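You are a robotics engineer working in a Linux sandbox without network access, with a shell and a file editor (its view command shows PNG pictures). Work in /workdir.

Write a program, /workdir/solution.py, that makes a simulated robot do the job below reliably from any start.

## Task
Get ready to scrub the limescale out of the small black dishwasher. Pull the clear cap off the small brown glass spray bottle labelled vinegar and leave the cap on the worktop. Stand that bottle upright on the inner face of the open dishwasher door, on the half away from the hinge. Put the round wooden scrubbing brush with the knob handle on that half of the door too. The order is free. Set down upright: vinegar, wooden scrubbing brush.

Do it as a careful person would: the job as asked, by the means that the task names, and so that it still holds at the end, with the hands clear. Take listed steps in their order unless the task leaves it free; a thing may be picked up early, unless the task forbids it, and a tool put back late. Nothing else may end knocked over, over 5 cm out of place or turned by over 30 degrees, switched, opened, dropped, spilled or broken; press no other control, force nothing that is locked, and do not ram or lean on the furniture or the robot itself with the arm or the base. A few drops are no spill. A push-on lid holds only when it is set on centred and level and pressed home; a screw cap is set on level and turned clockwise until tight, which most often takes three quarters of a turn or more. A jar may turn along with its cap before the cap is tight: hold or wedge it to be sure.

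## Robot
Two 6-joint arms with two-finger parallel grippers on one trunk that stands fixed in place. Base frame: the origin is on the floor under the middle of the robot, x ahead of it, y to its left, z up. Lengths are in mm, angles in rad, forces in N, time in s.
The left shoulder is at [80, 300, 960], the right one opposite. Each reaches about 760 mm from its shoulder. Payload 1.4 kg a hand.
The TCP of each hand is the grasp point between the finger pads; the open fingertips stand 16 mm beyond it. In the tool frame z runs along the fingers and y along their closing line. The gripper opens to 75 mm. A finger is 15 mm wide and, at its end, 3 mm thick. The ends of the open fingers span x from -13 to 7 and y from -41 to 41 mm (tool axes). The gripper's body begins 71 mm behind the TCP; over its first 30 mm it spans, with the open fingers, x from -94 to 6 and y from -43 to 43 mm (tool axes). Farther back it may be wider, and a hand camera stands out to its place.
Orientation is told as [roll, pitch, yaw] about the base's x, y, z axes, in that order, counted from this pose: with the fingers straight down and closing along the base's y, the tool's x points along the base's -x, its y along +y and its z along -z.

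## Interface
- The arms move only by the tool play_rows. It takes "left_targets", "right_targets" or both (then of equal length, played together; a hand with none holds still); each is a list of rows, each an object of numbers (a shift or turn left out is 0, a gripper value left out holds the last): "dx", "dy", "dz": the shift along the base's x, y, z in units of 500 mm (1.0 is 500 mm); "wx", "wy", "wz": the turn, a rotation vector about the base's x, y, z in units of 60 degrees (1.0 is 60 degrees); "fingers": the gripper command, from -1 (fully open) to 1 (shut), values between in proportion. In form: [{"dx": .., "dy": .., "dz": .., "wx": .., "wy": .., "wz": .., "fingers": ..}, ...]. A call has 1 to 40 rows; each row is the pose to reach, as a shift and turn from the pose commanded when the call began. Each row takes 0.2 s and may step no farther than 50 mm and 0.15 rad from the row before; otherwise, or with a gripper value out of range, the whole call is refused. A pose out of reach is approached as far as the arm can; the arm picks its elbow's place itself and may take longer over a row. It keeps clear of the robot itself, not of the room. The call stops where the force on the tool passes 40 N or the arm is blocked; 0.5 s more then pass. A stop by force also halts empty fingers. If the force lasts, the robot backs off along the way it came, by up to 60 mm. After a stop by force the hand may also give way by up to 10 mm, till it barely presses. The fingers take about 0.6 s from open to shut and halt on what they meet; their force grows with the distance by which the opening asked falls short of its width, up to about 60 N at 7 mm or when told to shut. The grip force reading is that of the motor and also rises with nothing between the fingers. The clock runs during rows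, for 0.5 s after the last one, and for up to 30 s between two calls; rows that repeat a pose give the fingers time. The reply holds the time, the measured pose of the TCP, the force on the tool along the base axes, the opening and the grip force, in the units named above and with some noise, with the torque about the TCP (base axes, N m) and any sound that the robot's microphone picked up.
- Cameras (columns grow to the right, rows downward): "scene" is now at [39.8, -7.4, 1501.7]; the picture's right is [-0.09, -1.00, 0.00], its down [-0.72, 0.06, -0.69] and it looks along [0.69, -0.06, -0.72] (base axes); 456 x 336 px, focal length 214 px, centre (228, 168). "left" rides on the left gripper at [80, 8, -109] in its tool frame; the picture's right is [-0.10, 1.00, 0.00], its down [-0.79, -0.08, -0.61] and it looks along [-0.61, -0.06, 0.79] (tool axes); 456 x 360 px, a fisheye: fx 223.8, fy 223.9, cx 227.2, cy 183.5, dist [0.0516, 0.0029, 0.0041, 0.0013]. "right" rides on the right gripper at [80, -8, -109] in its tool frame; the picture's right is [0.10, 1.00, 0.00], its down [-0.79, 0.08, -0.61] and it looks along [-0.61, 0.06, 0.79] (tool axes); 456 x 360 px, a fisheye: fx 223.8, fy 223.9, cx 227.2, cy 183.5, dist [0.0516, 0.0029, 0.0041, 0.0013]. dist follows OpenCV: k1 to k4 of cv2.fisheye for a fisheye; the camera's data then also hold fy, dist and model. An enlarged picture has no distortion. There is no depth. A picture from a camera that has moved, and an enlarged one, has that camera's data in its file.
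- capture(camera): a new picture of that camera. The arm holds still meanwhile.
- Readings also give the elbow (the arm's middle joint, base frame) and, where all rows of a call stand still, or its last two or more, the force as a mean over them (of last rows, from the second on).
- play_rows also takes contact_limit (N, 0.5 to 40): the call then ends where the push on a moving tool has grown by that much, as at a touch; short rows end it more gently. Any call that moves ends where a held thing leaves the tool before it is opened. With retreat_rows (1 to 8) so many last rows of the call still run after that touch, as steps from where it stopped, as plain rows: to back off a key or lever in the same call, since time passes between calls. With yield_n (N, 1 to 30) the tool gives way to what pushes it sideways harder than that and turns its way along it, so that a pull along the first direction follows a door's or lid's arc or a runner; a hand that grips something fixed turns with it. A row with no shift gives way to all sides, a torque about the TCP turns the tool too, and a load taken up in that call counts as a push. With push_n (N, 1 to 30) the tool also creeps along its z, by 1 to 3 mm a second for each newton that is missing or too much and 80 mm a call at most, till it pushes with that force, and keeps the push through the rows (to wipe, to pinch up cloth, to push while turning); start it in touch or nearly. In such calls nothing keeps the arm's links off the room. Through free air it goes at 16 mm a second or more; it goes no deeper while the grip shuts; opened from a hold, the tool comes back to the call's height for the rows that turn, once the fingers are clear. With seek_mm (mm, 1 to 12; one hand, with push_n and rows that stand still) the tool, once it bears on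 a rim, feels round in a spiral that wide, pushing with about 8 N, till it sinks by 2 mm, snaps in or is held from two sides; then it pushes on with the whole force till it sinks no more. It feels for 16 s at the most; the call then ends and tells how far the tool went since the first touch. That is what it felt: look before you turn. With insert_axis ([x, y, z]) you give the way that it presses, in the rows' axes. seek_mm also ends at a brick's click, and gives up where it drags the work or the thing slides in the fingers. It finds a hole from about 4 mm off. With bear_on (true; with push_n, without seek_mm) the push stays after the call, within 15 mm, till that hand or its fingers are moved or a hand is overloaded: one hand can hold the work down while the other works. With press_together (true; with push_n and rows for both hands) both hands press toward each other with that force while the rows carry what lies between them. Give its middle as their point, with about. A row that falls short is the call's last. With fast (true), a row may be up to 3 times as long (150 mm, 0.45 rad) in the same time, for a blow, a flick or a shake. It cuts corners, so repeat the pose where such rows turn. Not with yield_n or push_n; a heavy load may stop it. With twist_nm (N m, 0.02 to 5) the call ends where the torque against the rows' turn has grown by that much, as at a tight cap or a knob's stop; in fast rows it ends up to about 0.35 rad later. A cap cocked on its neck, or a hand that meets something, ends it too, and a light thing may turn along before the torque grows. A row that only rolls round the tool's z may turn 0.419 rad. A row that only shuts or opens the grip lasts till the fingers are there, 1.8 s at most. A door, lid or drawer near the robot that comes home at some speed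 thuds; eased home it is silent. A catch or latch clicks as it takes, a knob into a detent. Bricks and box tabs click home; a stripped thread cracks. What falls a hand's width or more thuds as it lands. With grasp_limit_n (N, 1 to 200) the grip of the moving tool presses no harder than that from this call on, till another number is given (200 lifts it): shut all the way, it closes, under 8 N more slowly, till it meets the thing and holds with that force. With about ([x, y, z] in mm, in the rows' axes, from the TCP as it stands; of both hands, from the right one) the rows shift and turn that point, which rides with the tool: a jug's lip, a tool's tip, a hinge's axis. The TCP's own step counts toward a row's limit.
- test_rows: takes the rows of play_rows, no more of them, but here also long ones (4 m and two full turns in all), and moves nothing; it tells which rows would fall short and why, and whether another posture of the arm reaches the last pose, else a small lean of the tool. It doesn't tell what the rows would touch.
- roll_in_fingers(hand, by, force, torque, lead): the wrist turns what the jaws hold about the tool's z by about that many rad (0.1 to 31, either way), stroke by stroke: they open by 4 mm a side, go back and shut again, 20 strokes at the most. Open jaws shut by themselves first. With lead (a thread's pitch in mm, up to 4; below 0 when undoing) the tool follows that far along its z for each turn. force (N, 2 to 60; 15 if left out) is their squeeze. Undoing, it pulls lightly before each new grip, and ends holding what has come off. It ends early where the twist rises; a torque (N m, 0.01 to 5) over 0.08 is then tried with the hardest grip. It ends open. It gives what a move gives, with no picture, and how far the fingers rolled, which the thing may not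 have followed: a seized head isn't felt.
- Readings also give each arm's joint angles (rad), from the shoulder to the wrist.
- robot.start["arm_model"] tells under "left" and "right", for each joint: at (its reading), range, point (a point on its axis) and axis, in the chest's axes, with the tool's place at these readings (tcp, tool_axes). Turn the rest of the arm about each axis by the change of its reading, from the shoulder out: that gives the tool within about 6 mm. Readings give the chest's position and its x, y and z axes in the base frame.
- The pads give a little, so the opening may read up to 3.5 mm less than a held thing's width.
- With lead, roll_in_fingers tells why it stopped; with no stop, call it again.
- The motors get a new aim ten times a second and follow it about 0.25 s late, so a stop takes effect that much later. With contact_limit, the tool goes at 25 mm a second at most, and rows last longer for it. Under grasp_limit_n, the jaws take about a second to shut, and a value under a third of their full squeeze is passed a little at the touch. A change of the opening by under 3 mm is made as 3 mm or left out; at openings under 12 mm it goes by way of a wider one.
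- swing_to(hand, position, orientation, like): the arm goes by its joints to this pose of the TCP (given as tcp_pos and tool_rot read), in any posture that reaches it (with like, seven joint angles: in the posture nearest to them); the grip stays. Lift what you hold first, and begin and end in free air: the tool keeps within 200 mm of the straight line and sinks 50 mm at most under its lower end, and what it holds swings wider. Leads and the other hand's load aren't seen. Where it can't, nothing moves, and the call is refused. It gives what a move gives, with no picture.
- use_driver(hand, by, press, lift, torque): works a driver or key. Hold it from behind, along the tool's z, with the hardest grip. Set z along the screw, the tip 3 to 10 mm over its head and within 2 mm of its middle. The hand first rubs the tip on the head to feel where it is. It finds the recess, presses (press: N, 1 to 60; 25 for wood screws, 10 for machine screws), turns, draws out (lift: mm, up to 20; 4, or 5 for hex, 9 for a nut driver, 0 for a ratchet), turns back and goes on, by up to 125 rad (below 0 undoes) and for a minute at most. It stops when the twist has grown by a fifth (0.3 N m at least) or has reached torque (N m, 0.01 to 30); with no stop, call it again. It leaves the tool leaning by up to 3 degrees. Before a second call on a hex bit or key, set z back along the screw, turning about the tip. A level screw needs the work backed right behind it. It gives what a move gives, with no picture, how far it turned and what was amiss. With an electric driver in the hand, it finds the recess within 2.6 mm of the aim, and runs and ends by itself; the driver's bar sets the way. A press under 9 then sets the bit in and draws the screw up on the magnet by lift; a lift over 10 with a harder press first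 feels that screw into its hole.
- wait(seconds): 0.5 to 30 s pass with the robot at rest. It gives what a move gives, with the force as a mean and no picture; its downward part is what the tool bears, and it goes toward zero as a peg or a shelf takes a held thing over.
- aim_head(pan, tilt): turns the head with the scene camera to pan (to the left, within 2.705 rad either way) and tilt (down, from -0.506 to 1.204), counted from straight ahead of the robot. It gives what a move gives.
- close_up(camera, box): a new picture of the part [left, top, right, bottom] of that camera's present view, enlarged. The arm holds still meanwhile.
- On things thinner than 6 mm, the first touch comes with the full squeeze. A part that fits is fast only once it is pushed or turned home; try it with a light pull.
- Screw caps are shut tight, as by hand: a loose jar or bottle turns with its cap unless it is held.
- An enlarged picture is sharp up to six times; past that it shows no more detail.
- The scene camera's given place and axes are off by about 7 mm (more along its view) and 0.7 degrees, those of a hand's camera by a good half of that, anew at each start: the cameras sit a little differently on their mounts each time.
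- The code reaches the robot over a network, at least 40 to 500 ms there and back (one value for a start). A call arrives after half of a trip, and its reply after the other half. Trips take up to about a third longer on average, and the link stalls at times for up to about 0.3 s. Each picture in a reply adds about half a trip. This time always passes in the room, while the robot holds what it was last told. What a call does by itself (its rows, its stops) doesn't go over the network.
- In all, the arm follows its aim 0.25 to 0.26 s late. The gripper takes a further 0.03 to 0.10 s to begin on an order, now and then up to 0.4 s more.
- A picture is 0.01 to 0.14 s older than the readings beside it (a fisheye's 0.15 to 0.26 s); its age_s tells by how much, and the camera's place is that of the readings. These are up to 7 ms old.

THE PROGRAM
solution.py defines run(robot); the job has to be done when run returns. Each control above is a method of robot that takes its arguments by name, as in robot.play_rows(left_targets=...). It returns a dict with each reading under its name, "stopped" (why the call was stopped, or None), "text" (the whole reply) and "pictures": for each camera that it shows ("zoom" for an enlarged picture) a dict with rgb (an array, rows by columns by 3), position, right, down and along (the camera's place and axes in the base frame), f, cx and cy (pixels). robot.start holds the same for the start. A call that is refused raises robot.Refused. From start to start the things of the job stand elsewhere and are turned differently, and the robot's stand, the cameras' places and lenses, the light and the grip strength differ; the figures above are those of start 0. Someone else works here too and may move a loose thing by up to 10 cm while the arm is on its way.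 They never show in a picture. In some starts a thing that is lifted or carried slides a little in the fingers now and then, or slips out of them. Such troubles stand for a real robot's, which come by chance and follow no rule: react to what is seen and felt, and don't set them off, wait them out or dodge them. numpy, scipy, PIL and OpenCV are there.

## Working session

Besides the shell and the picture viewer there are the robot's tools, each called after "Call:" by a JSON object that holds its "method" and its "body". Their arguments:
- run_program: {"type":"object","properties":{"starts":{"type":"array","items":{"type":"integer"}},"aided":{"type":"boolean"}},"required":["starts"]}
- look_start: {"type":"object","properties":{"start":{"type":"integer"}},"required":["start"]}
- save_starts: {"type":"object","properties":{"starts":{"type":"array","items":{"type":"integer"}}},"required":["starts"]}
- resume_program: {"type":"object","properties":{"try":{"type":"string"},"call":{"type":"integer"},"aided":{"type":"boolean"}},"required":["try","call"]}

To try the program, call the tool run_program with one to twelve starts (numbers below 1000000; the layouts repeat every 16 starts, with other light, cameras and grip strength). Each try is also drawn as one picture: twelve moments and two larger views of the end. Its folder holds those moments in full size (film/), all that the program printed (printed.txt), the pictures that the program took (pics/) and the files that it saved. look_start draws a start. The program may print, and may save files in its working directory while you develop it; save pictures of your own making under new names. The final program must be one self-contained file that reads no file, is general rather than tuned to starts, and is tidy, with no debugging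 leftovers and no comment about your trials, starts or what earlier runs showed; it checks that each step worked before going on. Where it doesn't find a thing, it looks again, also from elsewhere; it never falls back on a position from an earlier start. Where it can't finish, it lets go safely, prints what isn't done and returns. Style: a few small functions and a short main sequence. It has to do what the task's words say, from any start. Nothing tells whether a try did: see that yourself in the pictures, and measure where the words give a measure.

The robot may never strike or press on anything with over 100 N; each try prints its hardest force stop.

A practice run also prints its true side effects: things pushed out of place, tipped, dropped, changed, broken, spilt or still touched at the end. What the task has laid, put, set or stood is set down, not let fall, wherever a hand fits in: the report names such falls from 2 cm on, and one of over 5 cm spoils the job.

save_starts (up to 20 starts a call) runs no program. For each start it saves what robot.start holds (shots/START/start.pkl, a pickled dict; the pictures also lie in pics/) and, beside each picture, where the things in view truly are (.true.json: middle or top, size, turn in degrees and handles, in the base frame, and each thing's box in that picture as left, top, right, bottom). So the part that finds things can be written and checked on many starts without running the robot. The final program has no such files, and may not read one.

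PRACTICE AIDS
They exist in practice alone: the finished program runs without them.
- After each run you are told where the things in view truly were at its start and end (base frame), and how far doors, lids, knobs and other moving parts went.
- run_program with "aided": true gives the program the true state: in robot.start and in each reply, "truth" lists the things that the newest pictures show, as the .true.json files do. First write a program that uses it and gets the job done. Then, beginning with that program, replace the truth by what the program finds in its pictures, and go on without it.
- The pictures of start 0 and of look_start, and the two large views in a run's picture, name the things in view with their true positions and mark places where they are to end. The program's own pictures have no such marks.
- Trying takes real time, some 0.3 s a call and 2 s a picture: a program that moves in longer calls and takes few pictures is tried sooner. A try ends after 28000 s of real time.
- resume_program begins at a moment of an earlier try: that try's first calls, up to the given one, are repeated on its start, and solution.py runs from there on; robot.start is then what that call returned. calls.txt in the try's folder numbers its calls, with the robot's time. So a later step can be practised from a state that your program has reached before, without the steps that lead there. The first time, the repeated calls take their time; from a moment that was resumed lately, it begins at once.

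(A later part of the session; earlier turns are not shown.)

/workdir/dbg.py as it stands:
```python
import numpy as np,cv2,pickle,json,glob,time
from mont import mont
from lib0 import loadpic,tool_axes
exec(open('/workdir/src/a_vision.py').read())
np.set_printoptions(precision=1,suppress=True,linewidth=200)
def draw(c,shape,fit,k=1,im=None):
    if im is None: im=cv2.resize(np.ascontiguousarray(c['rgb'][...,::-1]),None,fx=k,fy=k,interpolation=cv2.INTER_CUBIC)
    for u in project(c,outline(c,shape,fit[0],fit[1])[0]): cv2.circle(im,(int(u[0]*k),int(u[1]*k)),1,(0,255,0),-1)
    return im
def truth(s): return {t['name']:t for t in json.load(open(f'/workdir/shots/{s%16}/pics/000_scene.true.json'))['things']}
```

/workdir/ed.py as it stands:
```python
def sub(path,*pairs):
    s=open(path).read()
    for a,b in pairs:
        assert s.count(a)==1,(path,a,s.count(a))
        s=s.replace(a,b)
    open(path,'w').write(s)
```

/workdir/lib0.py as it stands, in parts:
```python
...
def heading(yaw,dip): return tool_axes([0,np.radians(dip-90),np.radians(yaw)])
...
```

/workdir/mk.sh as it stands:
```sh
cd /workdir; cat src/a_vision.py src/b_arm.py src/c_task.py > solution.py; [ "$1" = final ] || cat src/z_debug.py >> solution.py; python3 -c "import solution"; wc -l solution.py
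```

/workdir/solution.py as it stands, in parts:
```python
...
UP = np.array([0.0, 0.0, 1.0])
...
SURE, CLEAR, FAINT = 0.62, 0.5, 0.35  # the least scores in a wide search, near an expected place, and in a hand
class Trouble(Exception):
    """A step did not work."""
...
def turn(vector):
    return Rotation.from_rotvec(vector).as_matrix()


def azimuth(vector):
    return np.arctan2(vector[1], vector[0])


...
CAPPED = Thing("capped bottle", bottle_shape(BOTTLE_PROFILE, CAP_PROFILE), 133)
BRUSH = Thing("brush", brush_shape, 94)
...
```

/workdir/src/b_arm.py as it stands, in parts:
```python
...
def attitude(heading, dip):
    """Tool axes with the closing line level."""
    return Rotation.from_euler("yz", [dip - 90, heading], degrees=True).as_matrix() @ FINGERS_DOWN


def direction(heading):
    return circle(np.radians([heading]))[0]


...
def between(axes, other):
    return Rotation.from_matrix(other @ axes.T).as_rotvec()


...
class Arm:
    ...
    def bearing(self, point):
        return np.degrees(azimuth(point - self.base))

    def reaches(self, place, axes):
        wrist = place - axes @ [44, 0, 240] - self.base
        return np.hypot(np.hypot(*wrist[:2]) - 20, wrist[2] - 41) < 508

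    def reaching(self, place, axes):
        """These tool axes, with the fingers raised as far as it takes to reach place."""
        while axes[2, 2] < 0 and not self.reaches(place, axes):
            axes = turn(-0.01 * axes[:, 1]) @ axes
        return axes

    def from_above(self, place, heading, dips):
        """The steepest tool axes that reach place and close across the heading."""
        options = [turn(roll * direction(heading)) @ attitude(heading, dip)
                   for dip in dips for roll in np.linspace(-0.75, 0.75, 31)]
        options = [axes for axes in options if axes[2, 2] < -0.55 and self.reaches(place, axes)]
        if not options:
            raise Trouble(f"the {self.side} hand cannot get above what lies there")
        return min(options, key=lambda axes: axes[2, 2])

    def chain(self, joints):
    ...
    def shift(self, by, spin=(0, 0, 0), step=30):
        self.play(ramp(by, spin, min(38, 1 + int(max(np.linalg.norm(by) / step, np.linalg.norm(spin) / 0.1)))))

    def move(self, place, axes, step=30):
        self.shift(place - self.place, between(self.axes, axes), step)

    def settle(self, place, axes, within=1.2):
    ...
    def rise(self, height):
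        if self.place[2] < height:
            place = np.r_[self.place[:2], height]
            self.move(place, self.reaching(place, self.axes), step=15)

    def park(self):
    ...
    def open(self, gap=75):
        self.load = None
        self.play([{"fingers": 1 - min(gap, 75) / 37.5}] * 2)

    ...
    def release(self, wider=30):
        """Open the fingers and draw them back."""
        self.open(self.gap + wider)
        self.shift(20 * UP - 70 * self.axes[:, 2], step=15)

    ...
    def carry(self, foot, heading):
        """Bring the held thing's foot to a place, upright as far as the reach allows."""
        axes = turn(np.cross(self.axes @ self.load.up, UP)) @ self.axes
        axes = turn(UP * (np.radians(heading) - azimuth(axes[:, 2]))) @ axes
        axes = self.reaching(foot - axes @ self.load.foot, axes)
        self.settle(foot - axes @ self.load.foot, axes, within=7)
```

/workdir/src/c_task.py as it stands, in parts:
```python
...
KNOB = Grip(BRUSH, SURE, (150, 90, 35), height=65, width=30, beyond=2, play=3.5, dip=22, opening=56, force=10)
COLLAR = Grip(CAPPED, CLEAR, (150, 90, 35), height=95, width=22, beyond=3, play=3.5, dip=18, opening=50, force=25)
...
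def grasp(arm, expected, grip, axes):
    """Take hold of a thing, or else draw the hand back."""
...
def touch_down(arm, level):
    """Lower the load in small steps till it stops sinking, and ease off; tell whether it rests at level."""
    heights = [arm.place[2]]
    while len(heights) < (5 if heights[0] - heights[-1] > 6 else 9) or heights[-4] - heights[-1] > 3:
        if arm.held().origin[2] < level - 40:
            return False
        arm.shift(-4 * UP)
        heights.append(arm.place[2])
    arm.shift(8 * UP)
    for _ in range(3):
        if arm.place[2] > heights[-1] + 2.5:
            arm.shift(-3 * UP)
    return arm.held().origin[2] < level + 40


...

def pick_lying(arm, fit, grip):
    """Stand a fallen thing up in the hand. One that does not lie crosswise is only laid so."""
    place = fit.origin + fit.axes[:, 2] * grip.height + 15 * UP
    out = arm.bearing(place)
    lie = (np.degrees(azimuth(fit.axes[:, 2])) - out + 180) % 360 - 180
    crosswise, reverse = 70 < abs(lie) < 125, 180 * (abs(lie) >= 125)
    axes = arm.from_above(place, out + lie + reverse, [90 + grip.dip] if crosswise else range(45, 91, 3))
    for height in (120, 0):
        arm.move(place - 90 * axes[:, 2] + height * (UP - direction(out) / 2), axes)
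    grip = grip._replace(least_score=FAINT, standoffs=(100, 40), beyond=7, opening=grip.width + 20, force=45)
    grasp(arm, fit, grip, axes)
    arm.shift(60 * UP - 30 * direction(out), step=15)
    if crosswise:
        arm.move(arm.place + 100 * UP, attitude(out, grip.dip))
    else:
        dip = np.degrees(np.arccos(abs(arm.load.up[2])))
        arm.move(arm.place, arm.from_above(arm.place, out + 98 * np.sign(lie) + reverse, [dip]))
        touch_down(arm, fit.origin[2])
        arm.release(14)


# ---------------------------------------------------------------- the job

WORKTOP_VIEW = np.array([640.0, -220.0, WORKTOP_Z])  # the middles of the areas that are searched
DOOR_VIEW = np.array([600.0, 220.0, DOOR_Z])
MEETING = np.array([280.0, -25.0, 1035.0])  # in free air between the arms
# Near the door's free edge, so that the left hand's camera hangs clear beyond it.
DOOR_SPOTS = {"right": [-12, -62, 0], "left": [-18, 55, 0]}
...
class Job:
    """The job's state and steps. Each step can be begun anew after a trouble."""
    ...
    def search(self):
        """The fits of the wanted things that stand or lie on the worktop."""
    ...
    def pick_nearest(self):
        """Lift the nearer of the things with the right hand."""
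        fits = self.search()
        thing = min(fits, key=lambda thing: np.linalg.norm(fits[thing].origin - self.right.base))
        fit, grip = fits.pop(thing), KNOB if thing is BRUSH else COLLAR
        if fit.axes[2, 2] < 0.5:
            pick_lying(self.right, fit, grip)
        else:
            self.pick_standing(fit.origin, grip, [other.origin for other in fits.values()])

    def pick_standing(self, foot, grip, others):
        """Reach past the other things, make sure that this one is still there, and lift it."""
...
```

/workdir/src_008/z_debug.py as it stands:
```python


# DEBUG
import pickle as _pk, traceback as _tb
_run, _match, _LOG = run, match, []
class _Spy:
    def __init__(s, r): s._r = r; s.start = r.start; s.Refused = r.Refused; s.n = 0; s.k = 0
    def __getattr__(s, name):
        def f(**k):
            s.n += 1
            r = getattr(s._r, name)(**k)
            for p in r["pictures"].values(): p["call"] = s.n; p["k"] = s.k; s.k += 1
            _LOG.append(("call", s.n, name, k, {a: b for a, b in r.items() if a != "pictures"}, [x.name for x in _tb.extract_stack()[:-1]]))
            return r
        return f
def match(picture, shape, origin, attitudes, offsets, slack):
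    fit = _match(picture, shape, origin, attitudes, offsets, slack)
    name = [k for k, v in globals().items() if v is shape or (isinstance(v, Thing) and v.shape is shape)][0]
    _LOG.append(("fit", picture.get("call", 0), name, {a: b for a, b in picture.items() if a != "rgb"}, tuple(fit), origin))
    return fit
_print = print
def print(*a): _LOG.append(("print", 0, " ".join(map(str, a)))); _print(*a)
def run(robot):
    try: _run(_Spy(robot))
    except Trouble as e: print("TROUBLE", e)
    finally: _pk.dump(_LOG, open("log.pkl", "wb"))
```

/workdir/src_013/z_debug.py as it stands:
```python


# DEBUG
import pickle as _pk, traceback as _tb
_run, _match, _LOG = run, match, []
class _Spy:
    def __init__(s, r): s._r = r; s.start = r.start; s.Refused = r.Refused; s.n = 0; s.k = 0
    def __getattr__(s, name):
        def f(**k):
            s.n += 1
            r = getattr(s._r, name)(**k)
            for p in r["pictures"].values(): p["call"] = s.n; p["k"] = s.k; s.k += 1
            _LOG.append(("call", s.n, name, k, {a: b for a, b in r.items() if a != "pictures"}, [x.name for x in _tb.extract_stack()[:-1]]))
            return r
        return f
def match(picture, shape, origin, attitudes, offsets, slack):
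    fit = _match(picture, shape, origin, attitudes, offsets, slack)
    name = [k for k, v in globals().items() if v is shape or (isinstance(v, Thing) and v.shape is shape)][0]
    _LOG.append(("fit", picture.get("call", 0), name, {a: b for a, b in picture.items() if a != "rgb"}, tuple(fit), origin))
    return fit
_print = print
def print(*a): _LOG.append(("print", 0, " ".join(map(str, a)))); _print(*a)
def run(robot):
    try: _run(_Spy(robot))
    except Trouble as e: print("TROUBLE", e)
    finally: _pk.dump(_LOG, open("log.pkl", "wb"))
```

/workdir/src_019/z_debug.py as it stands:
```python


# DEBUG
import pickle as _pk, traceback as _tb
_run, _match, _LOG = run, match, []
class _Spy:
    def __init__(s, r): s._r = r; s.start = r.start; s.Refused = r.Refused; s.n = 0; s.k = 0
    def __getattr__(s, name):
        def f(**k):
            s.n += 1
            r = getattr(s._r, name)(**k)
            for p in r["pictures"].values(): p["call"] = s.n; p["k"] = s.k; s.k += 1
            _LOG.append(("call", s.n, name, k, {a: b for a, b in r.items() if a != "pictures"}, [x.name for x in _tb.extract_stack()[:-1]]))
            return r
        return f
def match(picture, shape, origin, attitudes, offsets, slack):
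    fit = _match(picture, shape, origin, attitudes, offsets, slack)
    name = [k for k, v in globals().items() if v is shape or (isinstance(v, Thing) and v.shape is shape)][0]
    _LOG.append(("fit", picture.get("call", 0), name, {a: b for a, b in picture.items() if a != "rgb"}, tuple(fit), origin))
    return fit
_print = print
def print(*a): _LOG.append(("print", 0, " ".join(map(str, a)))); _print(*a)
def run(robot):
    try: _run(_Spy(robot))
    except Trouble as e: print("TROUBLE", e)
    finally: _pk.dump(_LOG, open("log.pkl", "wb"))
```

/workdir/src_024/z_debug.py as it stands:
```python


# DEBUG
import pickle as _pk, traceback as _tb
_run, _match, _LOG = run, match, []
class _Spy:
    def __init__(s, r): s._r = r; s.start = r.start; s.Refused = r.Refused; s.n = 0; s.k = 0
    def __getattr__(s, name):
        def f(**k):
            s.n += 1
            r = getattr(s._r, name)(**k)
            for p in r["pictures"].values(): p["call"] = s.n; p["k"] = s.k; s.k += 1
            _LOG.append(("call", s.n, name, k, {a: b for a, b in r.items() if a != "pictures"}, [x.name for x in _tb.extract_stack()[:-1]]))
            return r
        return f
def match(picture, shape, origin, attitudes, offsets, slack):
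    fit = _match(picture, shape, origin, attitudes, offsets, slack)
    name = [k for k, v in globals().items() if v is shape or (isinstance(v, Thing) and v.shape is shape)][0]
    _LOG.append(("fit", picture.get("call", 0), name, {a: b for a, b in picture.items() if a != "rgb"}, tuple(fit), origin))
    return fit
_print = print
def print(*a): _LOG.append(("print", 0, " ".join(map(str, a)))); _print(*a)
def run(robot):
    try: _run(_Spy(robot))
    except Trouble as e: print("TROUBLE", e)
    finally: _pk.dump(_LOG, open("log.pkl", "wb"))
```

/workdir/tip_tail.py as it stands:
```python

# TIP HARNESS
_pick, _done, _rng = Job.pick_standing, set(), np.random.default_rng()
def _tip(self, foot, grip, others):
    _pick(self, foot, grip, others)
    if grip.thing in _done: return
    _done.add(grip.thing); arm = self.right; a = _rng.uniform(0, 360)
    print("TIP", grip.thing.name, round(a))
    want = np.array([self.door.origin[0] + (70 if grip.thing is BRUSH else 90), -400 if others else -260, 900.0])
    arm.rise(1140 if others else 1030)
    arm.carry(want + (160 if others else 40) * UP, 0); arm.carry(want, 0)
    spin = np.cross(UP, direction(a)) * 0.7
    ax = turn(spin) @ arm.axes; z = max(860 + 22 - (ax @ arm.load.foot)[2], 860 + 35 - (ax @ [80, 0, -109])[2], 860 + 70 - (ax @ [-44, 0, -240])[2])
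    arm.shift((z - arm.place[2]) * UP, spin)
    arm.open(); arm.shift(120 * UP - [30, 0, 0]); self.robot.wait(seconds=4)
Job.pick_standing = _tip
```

```bash
cd /workdir && sed -i "s/^NAMES={/NAMES={'brush_shape':'wooden scrubbing brush',/" show.py; sed -i 's/v.shape is shape)\]\[0\]/v.shape is shape)][-1]/' src/z_debug.py; for s in 0 1 4 9 12; do python3 lie.py 026_start$s | awk -v s="026_start$s" '/^026/{p=($0==s)} p' | grep -v "tilt 0$" | head -$([ $s = 1 ] && echo 24 || ([ $s = 4 ] && echo 4 || echo 11)) | cut -c1-160; done
```

```text
026_start0
  P 40 TIP brush 24 
  S 52 brush_shape 0.50 0.69 tilt 98 [689.0, -410.0, 880.0] [ 694. -403.  880.] 34
    F 58 [ 691. -408.  880.] 35 -5 0.62 [689.0, -410.0, 880.0]
    F 61 [ 689. -412.  879.] 35 -6 0.52 [689.0, -410.0, 880.0]
    F 70 [ 702. -407.  862.] 36 -6 0.39 [689.0, -410.0, 880.0]
      73 shift [ 724. -400.  890.] 51.0 [ 0.6  1.5 -0.9] [691.0, -412.0, 880.0] 98 stopped in row 3 (ri
  P 75 Trouble: the right arm stopped in row 3 (right hand): the force on the ['pick_lying', 'grasp', 'release', 'shift']
  S 80 brush_shape 0.49 0.71 tilt 98 [691.0, -412.0, 880.0] [ 697. -406.  879.] 22
    F 86 [ 691. -410.  880.] 23 -6 0.67 [691.0, -412.0, 880.0]
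    F 89 [ 692. -416.  878.] 19 -10 0.44 [691.0, -412.0, 880.0]
026_start1
  P 36 TIP brush 80 
  S 48 brush_shape 0.56 0.83 tilt 98 [781.0, -380.0, 880.0] [ 787. -371.  881.] 100
  P 64 TIP capped bottle 236 
  S 76 CAPPED 0.34 0.84 tilt 91 [635.0, -389.0, 881.0] [ 651. -383.  878.] -147
  S 76 brush_shape 0.31 0.82 tilt 98 [781.0, -380.0, 880.0] [ 788. -371.  880.] 101
    F 81 [ 653. -386.  891.] -145 -7 0.84 [635.0, -389.0, 881.0]
    F 86 [ 653. -385.  887.] -144 -10 0.82 [635.0, -389.0, 881.0]
    F 89 [ 644. -389.  890.] -144 -5 0.70 [636.0, -389.0, 881.0]
    F 95 [ 642. -393.  891.] -146 -5 0.79 [635.0, -389.0, 881.0]
      96 shut [ 604. -418.  893.] 21.8 [ 1.   1.4 -0.8] [634.0, -389.0, 881.0] 91 
      97 shift [ 571. -411.  940.] 21.8 [ 1.2  1.4 -0.8] [601.0, -383.0, 926.0] 90 
      98 shift [ 571. -413.  954.] 21.8 [ 1.3  1.3 -1.5] [582.0, -369.0, 942.0] 92 
  S 121 CAPPED 0.33 0.75 tilt 91 [581.0, -369.0, 881.0] [ 595. -364.  877.] -112
  S 121 brush_shape 0.29 0.82 tilt 98 [781.0, -380.0, 880.0] [ 787. -371.  881.] 101
    F 130 [ 593. -369.  888.] -110 2 0.61 [581.0, -369.0, 881.0]
    F 140 [ 589. -370.  887.] -110 2 0.76 [581.0, -369.0, 881.0]
    F 147 [ 588. -370.  886.] -113 0 0.73 [580.0, -368.0, 881.0]
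    F 151 [ 586. -370.  886.] -113 0 0.72 [580.0, -368.0, 881.0]
      152 shut [ 569. -413.  895.] 21.2 [1.3 1.2 1.6] [582.0, -368.0, 881.0] 91 
      153 shift [ 541. -407.  944.] 21.2 [1.4 1.2 1.6] [554.0, -361.0, 931.0] 91 
      154 shift [ 538. -405. 1037.] 21.2 [-0.1  1.5 -0. ] [538.0, -402.0, 981.0] 12 
  S 246 brush_shape 0.32 0.83 tilt 98 [781.0, -380.0, 880.0] [ 787. -371.  881.] 100
  P 246 Trouble: the right hand cannot get above what lies there 
026_start4
  P 33 TIP brush 64 
  S 45 brush_shape 0.58 0.81 tilt 98 [695.0, -385.0, 880.0] [ 691. -383.  880.] 67
  P 45 Trouble: the right hand cannot get above what lies there 
026_start9
  P 36 TIP brush 255 
  S 48 brush_shape 0.47 0.82 tilt 98 [632.0, -267.0, 880.0] [ 629. -254.  881.] 82
    F 54 [ 635. -265.  885.] 84 -11 0.87 [632.0, -267.0, 880.0]
    F 58 [ 635. -266.  882.] 84 -10 0.90 [632.0, -267.0, 880.0]
    F 69 [ 635. -265.  877.] 84 -8 0.85 [632.0, -267.0, 880.0]
    F 80 [ 635. -267.  874.] 85 -7 0.85 [632.0, -267.0, 880.0]
    F 83 [ 634. -267.  866.] 85 -7 0.82 [632.0, -267.0, 880.0]
      85 shift [ 634. -245.  892.] 50.7 [ 0.8  2.2 -1.2] [632.0, -267.0, 880.0] 98 stopped in row 2 (ri
  P 87 Trouble: the right arm stopped in row 2 (right hand): the force on the ['pick_lying', 'grasp', 'release', 'shift']
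  S 92 brush_shape 0.46 0.82 tilt 98 [632.0, -267.0, 880.0] [ 629. -254.  881.] 83
026_start12
  P 32 TIP brush 267 
  S 44 brush_shape 0.60 0.69 tilt 98 [623.0, -435.0, 880.0] [ 646. -452.  879.] -126
    F 50 [ 624. -447.  887.] -109 -3 0.87 [623.0, -435.0, 880.0]
      53 shift [ 597. -468.  899.] 50.9 [1.3 1.2 1.4] [626.0, -436.0, 880.0] 98 stopped in row 2 (ri
  P 55 Trouble: the right arm stopped in row 4 (right hand): the force on the ['pick_lying', 'grasp', 'release', 'shift']
  P 56 Trouble: the right arm stopped in row 4 (right hand): the force on the ['park', 'rise', 'move', 'shift']
  P 57 Trouble: the right arm stopped in row 3 (right hand): the force on the ['park', 'rise', 'move', 'shift']
  P 58 Trouble: the right arm stopped in row 3 (right hand): the force on the ['park', 'rise', 'move', 'shift']
  P 59 Trouble: the right arm stopped in row 2 (right hand): the force on the ['park', 'rise', 'move', 'shift']
  P 60 Trouble: the right arm stopped in row 2 (right hand): the force on the ['park', 'rise', 'move', 'shift']
```

```bash
cd /workdir && python3 show.py 026_start12 cf 45 60 | cut -c1-130; python3 show.py 026_start9 cf 55 88 | cut -c1-130; python3 - <<'E'
import cv2,glob,numpy as np
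a=cv2.imread('/workdir/runs/026_start12/film.png')[600:]
fs=[f for f in sorted(glob.glob('/workdir/runs/026_start9/pics/*right.png')) if 60<int(f.split('/')[-1][:3])<110][:5]
b=np.hstack([cv2.imread(f)[::-1,::-1][60:320,100:356] for f in fs])
cv2.imwrite('/workdir/tmp/m.png',np.vstack([a,b]))
E
```

```text
45 pick_ly R d139,18,-47 p537.8,-471.9,1100.9 r29.0,11.4,-109.5 F-5.8,5.0,-8.8 g74.9  right hand out of reach, approrow 19 (row 19
46 pick_ly R d59,-5,-126 p578.7,-470.4,971.2 r12.7,21.7,-121.3 F-6.5,4.0,-1.9 g74.9 
47 open R d0,0,0 p579.2,-470.6,973.0 r13.0,21.7,-121.2 F-0.8,0.1,-0.1 g50.9 
48 close_i R d10,-9,2 p589.9,-477.6,965.1 r16.7,21.5,-119.9 F8.3,-5.4,2.0 g50.9 
49 close_i R d-0,-2,10 p591.3,-478.7,974.5 r18.6,21.2,-118.9 F8.8,-5.8,2.1 g50.9 
  FIT 50 brush_shape hand [ 640.1 -400.   889.5] d [-34.9  11.9  15.2] lean [-18.3 -54.2] 0.87 true [623.0, -435.0, 850.0] 98
51 close_i R d10,9,-46 p602.0,-471.9,947.2 r22.2,16.0,-104.5 F-10.9,6.4,-3.0 g50.9 
52 close_i R d-1,2,-18 p606.1,-472.2,926.5 r20.8,16.0,-104.3 F-15.6,8.2,-1.4 g51.3 
53 close_i R d-4,4,-1 p597.4,-468.4,898.9 r16.3,17.1,-105.4 F12.4,-7.6,-0.6 g50.9 stopped in row 2 (right hand): the force on the 
54 open R d0,0,0 p599.7,-469.9,909.0 r17.9,16.7,-105.0 F6.1,-3.5,1.0 g63.1 
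55 release R d-26,-13,84 p601.2,-475.7,921.3 r19.9,16.3,-104.4 F-11.7,6.5,-3.9 g63.1 stopped in row 4 (right hand): the force on t
   PRINT 55 Trouble: the right arm stopped in row 4 (right hand): the force on the tool passed its limit at 40 N (the readings are
56 rise R d0,0,179 p597.9,-475.3,904.2 r15.8,4.7,-108.5 F-3.4,2.1,-3.4 g63.1 stopped in row 4 (right hand): the force on the tool 
   PRINT 56 Trouble: the right arm stopped in row 4 (right hand): the force on the tool passed its limit at 40 N (the readings are
57 rise R d0,0,196 p600.5,-478.3,903.0 r16.3,-4.2,-110.5 F0.4,-0.7,-3.5 g63.1 stopped in row 3 (right hand): the force on the tool
   PRINT 57 Trouble: the right arm stopped in row 3 (right hand): the force on the tool passed its limit at 40 N (the readings are
58 rise R d0,0,197 p601.3,-481.6,909.7 r17.8,-12.3,-112.8 F-5.7,1.4,-2.7 g63.1 stopped in row 3 (right hand): the force on the too
   PRINT 58 Trouble: the right arm stopped in row 3 (right hand): the force on the tool passed its limit at 40 N (the readings are
59 rise R d0,0,190 p604.0,-483.2,898.2 r17.7,-16.3,-113.7 F6.8,-2.6,-0.8 g63.1 stopped in row 2 (right hand): the force on the too
   PRINT 59 Trouble: the right arm stopped in row 2 (right hand): the force on the tool passed its limit at 40 N (the readings are
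60 rise R d0,0,202 p601.3,-485.3,896.5 r17.5,-18.6,-114.5 F-13.0,4.5,-3.3 g63.1 stopped in row 2 (right hand): the force on the to
   PRINT 60 Trouble: the right arm stopped in row 2 (right hand): the force on the tool passed its limit at 40 N (the readings are
55 close_i R d33,-38,-36 p612.1,-226.5,924.4 r-36.9,21.5,75.1 F3.1,1.7,0.4 g51.1 
56 close_i R d1,-3,-7 p614.6,-229.7,923.6 r-36.8,21.5,75.5 F5.2,3.9,1.9 g51.1 
57 close_i R d-3,2,-3 p613.2,-228.8,921.3 r-36.2,21.2,75.7 F1.8,0.1,0.3 g51.1 
  FIT 58 brush_shape hand [ 629.5 -314.6  890.3] d [-0.3 -0.4 -3.8] lean [ 5.9 56.2] 0.9 true [632.0, -267.0, 843.0] 98
59 close_i R d20,-19,-37 p628.2,-243.5,891.8 r-35.3,21.9,75.7 F-8.8,-1.2,1.6 g51.1 
60 close_i R d5,-4,-7 p632.8,-244.2,891.6 r-36.3,21.7,75.4 F-8.7,0.3,4.6 g51.1 
61 close_i R d-0,-4,-7 p634.4,-244.7,891.4 r-37.0,21.7,74.9 F-8.2,1.8,6.1 g51.1 
62 close_i R d-2,-3,-7 p635.3,-245.1,891.0 r-36.9,21.9,74.7 F-7.4,1.2,7.1 g51.1 
63 close_i R d-3,-3,-6 p635.3,-245.4,890.7 r-36.8,22.0,74.7 F-6.2,4.5,8.1 g51.1 
64 close_i R d-3,-2,-6 p635.1,-245.3,890.4 r-36.5,21.9,74.4 F-10.7,2.5,8.8 g51.1 
65 close_i R d-2,-2,-6 p635.0,-245.6,890.1 r-36.4,21.7,74.0 F-9.1,3.1,9.6 g51.1 
66 close_i R d-2,-2,-5 p635.1,-246.0,890.1 r-36.0,21.7,73.8 F-8.9,3.7,10.8 g51.1 
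67 close_i R d-2,-2,-5 p635.0,-246.1,889.8 r-35.9,21.7,73.7 F-2.4,8.2,13.2 g50.7 
68 close_i R d-2,-2,-5 p635.1,-246.1,889.2 r-35.5,21.7,73.3 F-8.6,4.8,12.5 g50.7 
  FIT 69 brush_shape hand [ 630.5 -314.4  884.1] d [ 1.   0.2 -6.2] lean [ 5.6 56.5] 0.85 true [632.0, -267.0, 843.0] 98
70 close_i R d-2,-1,-9 p634.6,-246.1,888.8 r-36.5,21.2,74.0 F-3.8,8.3,16.0 g50.7 
71 close_i R d-1,-1,-8 p634.4,-245.7,888.6 r-37.0,22.3,74.3 F-3.3,9.5,18.4 g50.7 
72 close_i R d-1,-1,-8 p634.3,-245.9,888.1 r-37.2,22.1,74.3 F-8.3,8.5,19.3 g50.7 
73 close_i R d-1,-1,-8 p634.8,-246.0,887.8 r-36.7,22.1,74.5 F-12.4,6.1,19.0 g50.7 
74 close_i R d-1,-1,-7 p634.9,-246.1,887.4 r-36.3,22.3,74.7 F-12.6,7.7,21.1 g50.7 
75 close_i R d-1,-1,-7 p635.2,-246.1,887.1 r-35.7,22.6,74.8 F-13.6,8.4,22.4 g50.7 
76 close_i R d-2,-1,-7 p635.5,-246.4,886.7 r-34.9,22.8,75.0 F-12.5,9.6,22.6 g50.7 
77 close_i R d-2,-1,-6 p635.8,-246.6,886.2 r-34.4,22.6,75.1 F-13.6,9.2,23.9 g50.7 
78 close_i R d-2,-1,-6 p635.8,-246.7,885.9 r-34.2,22.6,75.2 F-14.1,10.1,25.3 g50.7 
79 close_i R d-2,-0,-5 p635.7,-247.0,885.4 r-33.2,22.7,75.4 F-13.3,10.1,26.5 g50.7 
  FIT 80 brush_shape hand [ 630.3 -316.   880.1] d [-0.2 -1.7 -4. ] lean [ 5.2 56.6] 0.85 true [632.0, -267.0, 843.0] 98
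81 close_i R d-3,-2,-8 p633.5,-247.8,879.7 r-35.5,21.3,74.5 F-13.2,10.2,28.7 g50.7 
82 close_i R d-1,0,-1 p632.6,-248.0,878.7 r-35.6,21.3,74.5 F-11.6,10.7,29.8 g50.7 
  FIT 83 brush_shape hand [ 629.4 -316.4  872.3] d [-1.  -0.4 -7.9] lean [ 4.8 56.6] 0.82 true [632.0, -267.0, 843.0] 98
84 close_i R d-1,-1,-9 p632.4,-248.2,878.5 r-36.0,21.1,74.4 F-13.1,11.4,31.3 g50.7 
85 close_i R d-1,-1,-9 p633.7,-244.6,891.9 r-39.3,23.3,73.4 F1.3,3.0,3.2 g50.7 stopped in row 2 (right hand): the force on the too
86 open R d0,0,0 p637.4,-244.6,895.9 r-39.3,21.7,73.3 F2.1,2.5,3.6 g62.9 
87 release R d-37,32,70 p594.8,-217.4,936.7 r-35.3,22.4,74.9 F-0.5,0.0,-0.7 g62.9 
   PRINT 87 Trouble: the right arm stopped in row 2 (right hand): the force on the tool passed its limit at 41 N (the readings are
88 rise R d0,0,163 p593.6,-213.8,1090.1 r-61.4,-51.4,143.6 F0.4,1.0,2.0 g62.9  right hand out of reach, approrow 18 (row 18: joint
```

View /workdir/tmp/m.png

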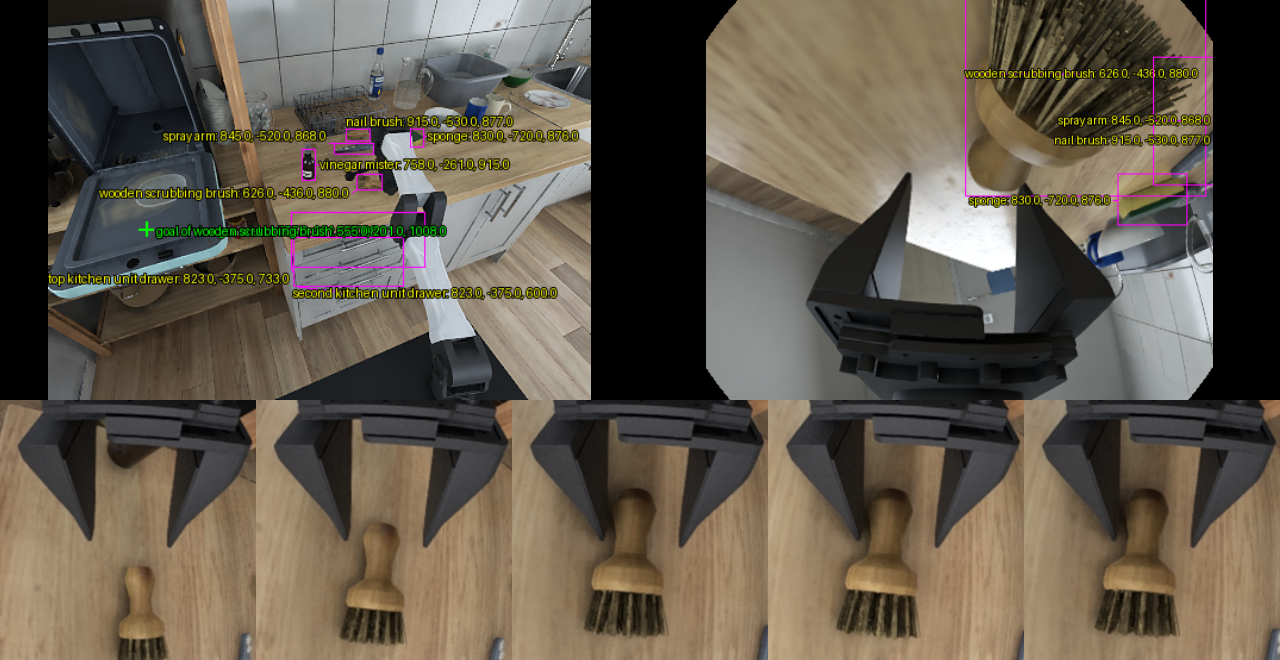

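```bash
cd /workdir && python3 - <<'E'
from show import *
for e in pickle.load(open('runs/026_start12/log.pkl','rb')):
    if e[0]=='call' and e[1] in (45,46,49,51,52,53,54,55,56,57) and e[2]=='play_rows':
        r=e[4]; print(e[1],r['right_joint angles'],r['right_elbow'],np.round([e[3]['right_targets'][-1].get(k,0)*60 for k in('wx','wy','wz')],1),[v for k,v in r.items() if 'reach' in k])
        if e[1]==53: print(r['text'][:420])
E
```

```text
45 [-0.513, 0.681, 0.0, 0.567, 1.414, 1.314, 1.513] [222.0, -391.0, 1165.2] [ 93.9   7.5 -64.5] ['row 19 (row 19: joint 4 at its end (1 is at the shoulder); short by 8.0 mm and 0.105 rad)']
46 [-0.499, 0.929, 0.0, 0.644, 1.314, 1.213, 1.705] [263.0, -411.0, 1117.9] [12.9  5.3 -6.7] []
49 [-0.499, 0.894, 0.0, 0.721, 1.18, 1.222, 1.7] [258.0, -408.0, 1126.0] [-1.3 -1.2  0.1] []
51 [-0.478, 1.049, 0.0, 0.518, 1.239, 1.232, 1.459] [280.9, -414.0, 1092.1] [-4.9  1.1 13.8] []
52 [-0.475, 1.126, 0.0, 0.442, 1.262, 1.234, 1.45] [289.8, -417.9, 1074.0] [0.9 2.5 0.4] []
53 [-0.475, 1.161, 0.0, 0.468, 1.281, 1.23, 1.447] [292.8, -420.0, 1064.9] [0.7 0.9 0.6] []
t: 99.9
left_tcp_pos: [328.9, 519.4, 1154.0]
left_tool_rot: [0.008, -0.956, 0.52]
left_ft_force: [0.9, -0.5, -0.5]
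left_ft_torque: [0.02, 0.01, 0.03]
left_finger_gap: 74.9
left_grasp_force: 0.1
left_joint angles: [-0.754, -0.257, 0.0, 1.6, 0.852, 1.389, -0.136]
left_elbow: [25.8, 268.2, 1215.0]
right_tcp_pos: [597.4, -468.4, 898.9]
right_tool_rot: [0.284, 0.298, -1.839]
right_ft_force: [12.4, -7.6, -0.6]
right_ft_tor
54 [-0.476, 1.138, 0.0, 0.478, 1.265, 1.23, 1.447] [290.9, -418.9, 1070.9] [0 0 0] []
55 [-0.485, 1.127, 0.0, 0.457, 1.265, 1.229, 1.438] [289.0, -421.2, 1073.1] [0. 0. 0.] ["row 3 (row 3: the arm can't take that pose from this posture; short by 8.0 mm and 0.0 rad)"]
56 [-0.422, 1.119, 0.0, 0.466, 1.288, 1.464, 1.496] [294.9, -406.0, 1074.8] [-95.6  35.2 -35.2] ["row 3 (row 3: the arm can't take that pose from this posture; short by 6.0 mm and 0.052 rad)"]
57 [-0.377, 1.103, 0.0, 0.478, 1.274, 1.635, 1.532] [298.0, -394.0, 1078.9] [-86.1  31.1 -25.8] ["row 2 (row 2: the arm can't take that pose from this posture; short by 4.0 mm and 0.035 rad)"]
```

```bash
cd /workdir && python3 - <<'E'
from ed import sub
sub('src/b_arm.py',
('''            axes = turn(-0.01 * axes[:, 1]) @ axes
''','''            axes = turn(0.01 * direction(self.bearing(place) - 90)) @ axes
'''),
('''        """The steepest tool axes that reach place and close across the heading."""
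        options = [turn(roll * direction(heading)) @ attitude(heading, dip)
                   for dip in dips for roll in np.linspace(-0.75, 0.75, 31)]
        options = [axes for axes in options if axes[2, 2] < -0.55 and self.reaches(place, axes)]
        if not options:
            raise Trouble(f"the {self.side} hand cannot get above what lies there")
        return min(options, key=lambda axes: axes[2, 2])
''','''        """The tool axes that reach place and close across the heading, the steepest first."""
        options = [turn(roll * direction(heading)) @ attitude(heading, dip)
                   for dip in dips for roll in np.linspace(-0.8, 0.8, 33)]
        return sorted((axes for axes in options if self.reaches(place, axes)), key=lambda axes: axes[2, 2])
'''),
('''        self.shift(place - self.place, between(self.axes, axes), step)
''','''        self.shift(place - self.place, between(self.axes, self.reaching(place, axes)), step)
'''),
('''        for _ in range(3):
            if np.linalg.norm(place - self.place) > 7''','''        axes = self.reaching(place, axes)
        for _ in range(3):
            if np.linalg.norm(place - self.place) > 7'''),
('''            place = np.r_[self.place[:2], height]
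            self.move(place, self.reaching(place, self.axes), step=15)
''','''            self.move(np.r_[self.place[:2], height], self.axes, step=15)
'''))
s=open('src/c_task.py').read()
a=s.index('def pick_lying'); b=s.index('# ---------------------------------------------------------------- the job')
s=s[:a]+'''def pick_lying(arm, fit, grip):
    """Stand a fallen thing up in the hand. One that does not lie crosswise is only laid so, a bit nearer."""
    grip = grip._replace(least_score=FAINT, standoffs=(100, 40), height=max(grip.height, 74), beyond=7, play=7,
                         opening=grip.width + 18, force=45)
    place = fit.origin + fit.axes[:, 2] * grip.height + 10 * UP
    out = arm.bearing(place)
    lie = (np.degrees(azimuth(fit.axes[:, 2])) - out + 180) % 360 - 180
    about_face = 180 * (abs(lie) > 125)
    crosswise = 70 < abs(lie) < 125 and arm.from_above(place, out + lie, [90 + grip.dip])
    options = crosswise or arm.from_above(place, out + lie + about_face, range(42, 91, 3))
    if not options:
        raise Trouble(f"the {grip.thing.name} lies out of reach")
    for height in (120, 0):
        arm.move(place - 90 * options[0][:, 2] + height * (UP - direction(out)), options[0])
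    grasp(arm, fit, grip, options[0])
    arm.shift(60 * UP - 35 * direction(out), step=15)
    if crosswise:
        arm.move(arm.place + 100 * UP, attitude(out, grip.dip))
    else:
        dip = np.degrees(np.arccos(abs(arm.load.up[2])))
        options = arm.from_above(arm.place, out + 98 * np.sign(lie) + about_face, [dip]) or options
        arm.move(arm.place, options[0])
        touch_down(arm, fit.origin[2])
        arm.release(14)


'''+s[b:]
open('src/c_task.py','w').write(s)
sub('src/c_task.py',
('''        """Lift the nearer of the things with the right hand."""
        fits = self.search()
        thing = min(fits, key=lambda thing: np.linalg.norm(fits[thing].origin - self.right.base))
        fit, grip = fits.pop(thing), KNOB if thing is BRUSH else COLLAR
        if fit.axes[2, 2] < 0.5:
            pick_lying(self.right, fit, grip)
        else:
            self.pick_standing(fit.origin, grip, [other.origin for other in fits.values()])
''','''        """Lift the nearer of the things with the right hand; one that has fallen over comes last."""
        fits = self.search()
        upright = [thing for thing in fits if fits[thing].axes[2, 2] > 0.5]
        thing = min(upright or fits, key=lambda thing: np.linalg.norm(fits[thing].origin - self.right.base))
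        fit, grip = fits.pop(thing), KNOB if thing is BRUSH else COLLAR
        if upright:
            self.pick_standing(fit.origin, grip, [other.origin for other in fits.values()])
        else:
            pick_lying(self.right, fit, grip)
'''))
# harness: the bottle first goes its way untouched; tip the brush only, again and again
open('tip_tail.py','w').write('''

# TIP HARNESS
_rng = np.random.default_rng(); _count = {}
def _tip(self):
    arm = self.right; a = _rng.uniform(0, 360); thing = arm.load.thing; _count[thing] = _count.get(thing, 0) + 1
    print("TIP", thing.name, round(a))
    want = np.array([self.door.origin[0] + 55, (self.door.origin[1] - 580 if thing is BRUSH else self.door.origin[1] - 480), 900.0])
    arm.rise(1100); arm.carry(want + 130 * UP, 0); arm.carry(want, 0)
    spin = np.cross(UP, direction(a)) * 0.7
    ax = turn(spin) @ arm.axes; z = max(860 + 22 - (ax @ arm.load.foot)[2], 860 + 35 - (ax @ [80, 0, -109])[2], 860 + 70 - (ax @ [-44, 0, -240])[2])
    arm.shift((z - arm.place[2]) * UP, spin)
    arm.open(); arm.shift(120 * UP - [30, 0, 0]); self.robot.wait(seconds=4)
_adv = Job.advance
def _advance(self):
    t = self.right.load and self.right.load.thing
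    if t in (BRUSH, CAPPED) and not self.left.load and _count.get(t, 0) < (2 if t is BRUSH else 1): _tip(self)
    else: _adv(self)
Job.advance = _advance
''')
E
sh mk.sh; cat tip_tail.py >> solution.py
```

```text
787 solution.py
```

Call:
{"method": "run_program", "body": {"starts": [0,9,12,4], "aided": true}}

```text
start 0: the program ran to its end; ended at 636 s after 416 calls; force stops 0; side effects: none; picture: runs/027_start0/film.png
truly, at the start (base frame, mm): vinegar mister middle [757.0, -175.0, 915.0], turned -176.0 degrees; open dishwasher door top [555.0, 201.0, 1008.0], turned 0.0 degrees; wooden scrubbing brush middle [600.0, -200.0, 907.0], turned 0.0 degrees; dishwasher door middle [631.0, 200.0, 987.0], turned to 89.0 degrees (shut 0.0, open 89.0); vinegar mister cap middle [757.0, -175.0, 978.0], turned -176.0 degrees
truly, at the end (base frame, mm): vinegar mister middle [541.0, 258.0, 1064.0], turned -37.0 degrees; open dishwasher door top [555.0, 201.0, 1008.0], turned 0.0 degrees; wooden scrubbing brush middle [538.0, 137.0, 1055.0], turned -95.0 degrees; vinegar mister button middle [543.0, 258.0, 1129.0], slid to -0.0 (shut 0.0, open 4.0); potted plant middle [374.0, 859.0, 1185.0], turned 0.0 degrees
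truly, parts that move: dishwasher door turns from 0 (shut) to 89 (open) degrees: 89 at the start, 89 to 89 on the way, 89 at the end; vinegar mister button slides from 0 (shut) to 4 (open) mm: -0 at the start, -0 to -0 on the way, -0 at the end; start key slides from 0 (shut) to 2 (open) mm: -0 at the start, -0 to -0 on the way, -0 at the end; power key slides from 0 (shut) to 2 (open) mm: -0 at the start, -0 to -0 on the way, -0 at the end; top kitchen unit drawer slides from 0 (shut) to 655 (open) mm: 0 at the start, 0 to 0 on the way, 0 at the end; second kitchen unit drawer slides from 0 (shut) to 655 (open) mm: 0 at the start, 0 to 0 on the way, 0 at the end; sign slider slides from 0 (shut) to 58 (open) mm: 0 at the start, 0 to 0 on the way, 0 at the end; water tank slides from 0 (shut) to 200 (open) mm: 0 at the start, 0 to 0 on the way, 0 at the end
TIP brush 43
TIP capped bottle 41
TIP brush 289

start 9: the program ran to its end; ended at 1071 s after 525 calls; force stops 1, the hardest at 43 N; side effects: pot brush tipped; pot brush on the floor; picture: runs/027_start9/film.png
truly, at the start (base frame, mm): vinegar mister middle [630.0, -84.0, 915.0], turned -161.0 degrees; open dishwasher door top [555.0, 251.0, 1008.0], turned 0.0 degrees; wooden scrubbing brush middle [600.0, -150.0, 907.0], turned 0.0 degrees; vinegar mister cap middle [630.0, -84.0, 978.0], turned -161.0 degrees; vinegar mister button middle [630.0, -84.0, 981.0], slid to -0.0 (shut 0.0, open 4.0); dishwasher door middle [631.0, 250.0, 987.0], turned to 89.0 degrees (shut 0.0, open 89.0)
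truly, at the end (base frame, mm): vinegar mister middle [538.0, 315.0, 1064.0], turned -133.0 degrees; open dishwasher door top [555.0, 251.0, 1008.0], turned 0.0 degrees; vinegar mister button middle [539.0, 315.0, 1130.0], slid to -0.0 (shut 0.0, open 4.0); potted plant middle [374.0, 909.0, 1185.0], turned 0.0 degrees; dishwasher door middle [631.0, 251.0, 987.0], turned to 89.0 degrees (shut 0.0, open 89.0)
truly, parts that move: vinegar mister button slides from 0 (shut) to 4 (open) mm: -0 at the start, -0 to -0 on the way, -0 at the end; dishwasher door turns from 0 (shut) to 89 (open) degrees: 89 at the start, 89 to 89 on the way, 89 at the end; top kitchen unit drawer slides from 0 (shut) to 655 (open) mm: 0 at the start, 0 to 0 on the way, 0 at the end; start key slides from 0 (shut) to 2 (open) mm: -0 at the start, -0 to -0 on the way, -0 at the end; power key slides from 0 (shut) to 2 (open) mm: -0 at the start, -0 to -0 on the way, -0 at the end; second kitchen unit drawer slides from 0 (shut) to 655 (open) mm: 0 at the start, 0 to 0 on the way, 0 at the end; sign slider slides from 0 (shut) to 58 (open) mm: 0 at the start, 0 to 0 on the way, 0 at the end; water tank slides from 0 (shut) to 200 (open) mm: 0 at the start, 0 to 0 on the way, 0 at the end
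TIP brush 20
TIP capped bottle 169
Trouble: the right arm stopped in row 3 (right hand): the force on the tool passed its limit at 43 N (the readings are from after the stop); the commanded pose is now the measured one
TIP brush 169
Trouble: nothing that is still wanted is seen on the worktop
Trouble: nothing that is still wanted is seen on the worktop
Trouble: nothing that is still wanted is seen on the worktop
Trouble: nothing that is still wanted is seen on the worktop
Trouble: nothing that is still wanted is seen on the worktop
Trouble: nothing that is still wanted is seen on the worktop
Not done: the scrubbing brush upright on the outer half of the door

start 12: the program ran to its end; ended at 588 s after 368 calls; force stops 0; side effects: pot brush tipped; pot brush on the floor; picture: runs/027_start12/film.png
truly, at the start (base frame, mm): vinegar mister middle [758.0, -261.0, 915.0], turned -136.0 degrees; open dishwasher door top [555.0, 201.0, 1008.0], turned 0.0 degrees; wooden scrubbing brush middle [600.0, -200.0, 907.0], turned 0.0 degrees; dishwasher door middle [631.0, 200.0, 987.0], turned to 89.0 degrees (shut 0.0, open 89.0)
truly, at the end (base frame, mm): vinegar mister middle [541.0, 236.0, 1064.0], turned -99.0 degrees; open dishwasher door top [555.0, 201.0, 1008.0], turned 0.0 degrees; vinegar mister button middle [542.0, 236.0, 1129.0], slid to -0.0 (shut 0.0, open 4.0); potted plant middle [374.0, 859.0, 1185.0], turned 0.0 degrees; vinegar mister cap middle [613.0, -204.0, 874.0], turned 87.0 degrees
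truly, parts that move: dishwasher door turns from 0 (shut) to 89 (open) degrees: 89 at the start, 89 to 89 on the way, 89 at the end; vinegar mister button slides from 0 (shut) to 4 (open) mm: -0 at the start, -0 to -0 on the way, -0 at the end; top kitchen unit drawer slides from 0 (shut) to 655 (open) mm: 0 at the start, 0 to 0 on the way, 0 at the end; start key slides from 0 (shut) to 2 (open) mm: -0 at the start, -0 to -0 on the way, -0 at the end; power key slides from 0 (shut) to 2 (open) mm: -0 at the start, -0 to -0 on the way, -0 at the end; second kitchen unit drawer slides from 0 (shut) to 655 (open) mm: 0 at the start, 0 to 0 on the way, 0 at the end; sign slider slides from 0 (shut) to 58 (open) mm: 0 at the start, 0 to 0 on the way, 0 at the end; tub light button slides from 0 (shut) to 2 (open) mm: -0 at the start, -0 to -0 on the way, -0 at the end
TIP brush 186
TIP capped bottle 98
Trouble: the brush slipped out of the right hand
Trouble: nothing that is still wanted is seen on the worktop
Trouble: nothing that is still wanted is seen on the worktop
Trouble: nothing that is still wanted is seen on the worktop
Trouble: nothing that is still wanted is seen on the worktop
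Trouble: nothing that is still wanted is seen on the worktop
Trouble: nothing that is still wanted is seen on the worktop
Not done: the scrubbing brush upright on the outer half of the door

start 4: the program ran to its end; ended at 639 s after 343 calls; force stops 0; side effects: none; picture: runs/027_start4/film.png
truly, at the start (base frame, mm): vinegar mister middle [742.0, -309.0, 915.0], turned -51.0 degrees; open dishwasher door top [555.0, 201.0, 1008.0], turned 0.0 degrees; wooden scrubbing brush middle [600.0, -200.0, 907.0], turned 0.0 degrees; dishwasher door middle [631.0, 200.0, 987.0], turned to 89.0 degrees (shut 0.0, open 89.0); vinegar mister cap middle [742.0, -309.0, 978.0], turned -51.0 degrees; vinegar mister button middle [742.0, -309.0, 981.0], slid to -0.0 (shut 0.0, open 4.0)
truly, at the end (base frame, mm): vinegar mister middle [537.0, 258.0, 1064.0], turned 130.0 degrees; open dishwasher door top [555.0, 201.0, 1008.0], turned 0.0 degrees; wooden scrubbing brush middle [539.0, 146.0, 1055.0], turned 165.0 degrees; vinegar mister button middle [538.0, 258.0, 1130.0], slid to -0.0 (shut 0.0, open 4.0); potted plant middle [374.0, 859.0, 1185.0], turned 0.0 degrees
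truly, parts that move: dishwasher door turns from 0 (shut) to 89 (open) degrees: 89 at the start, 89 to 89 on the way, 89 at the end; vinegar mister button slides from 0 (shut) to 4 (open) mm: -0 at the start, -0 to -0 on the way, -0 at the end; start key slides from 0 (shut) to 2 (open) mm: -0 at the start, -0 to -0 on the way, -0 at the end; top kitchen unit drawer slides from 0 (shut) to 655 (open) mm: 0 at the start, 0 to 0 on the way, 0 at the end; power key slides from 0 (shut) to 2 (open) mm: -0 at the start, -0 to -0 on the way, -0 at the end; second kitchen unit drawer slides from 0 (shut) to 655 (open) mm: 0 at the start, 0 to 0 on the way, 0 at the end; sign slider slides from 0 (shut) to 58 (open) mm: 0 at the start, 0 to 0 on the way, 0 at the end; tub light button slides from 0 (shut) to 2 (open) mm: -0 at the start, -0 to -0 on the way, -0 at the end
TIP brush 188
TIP capped bottle 6
TIP brush 297
```

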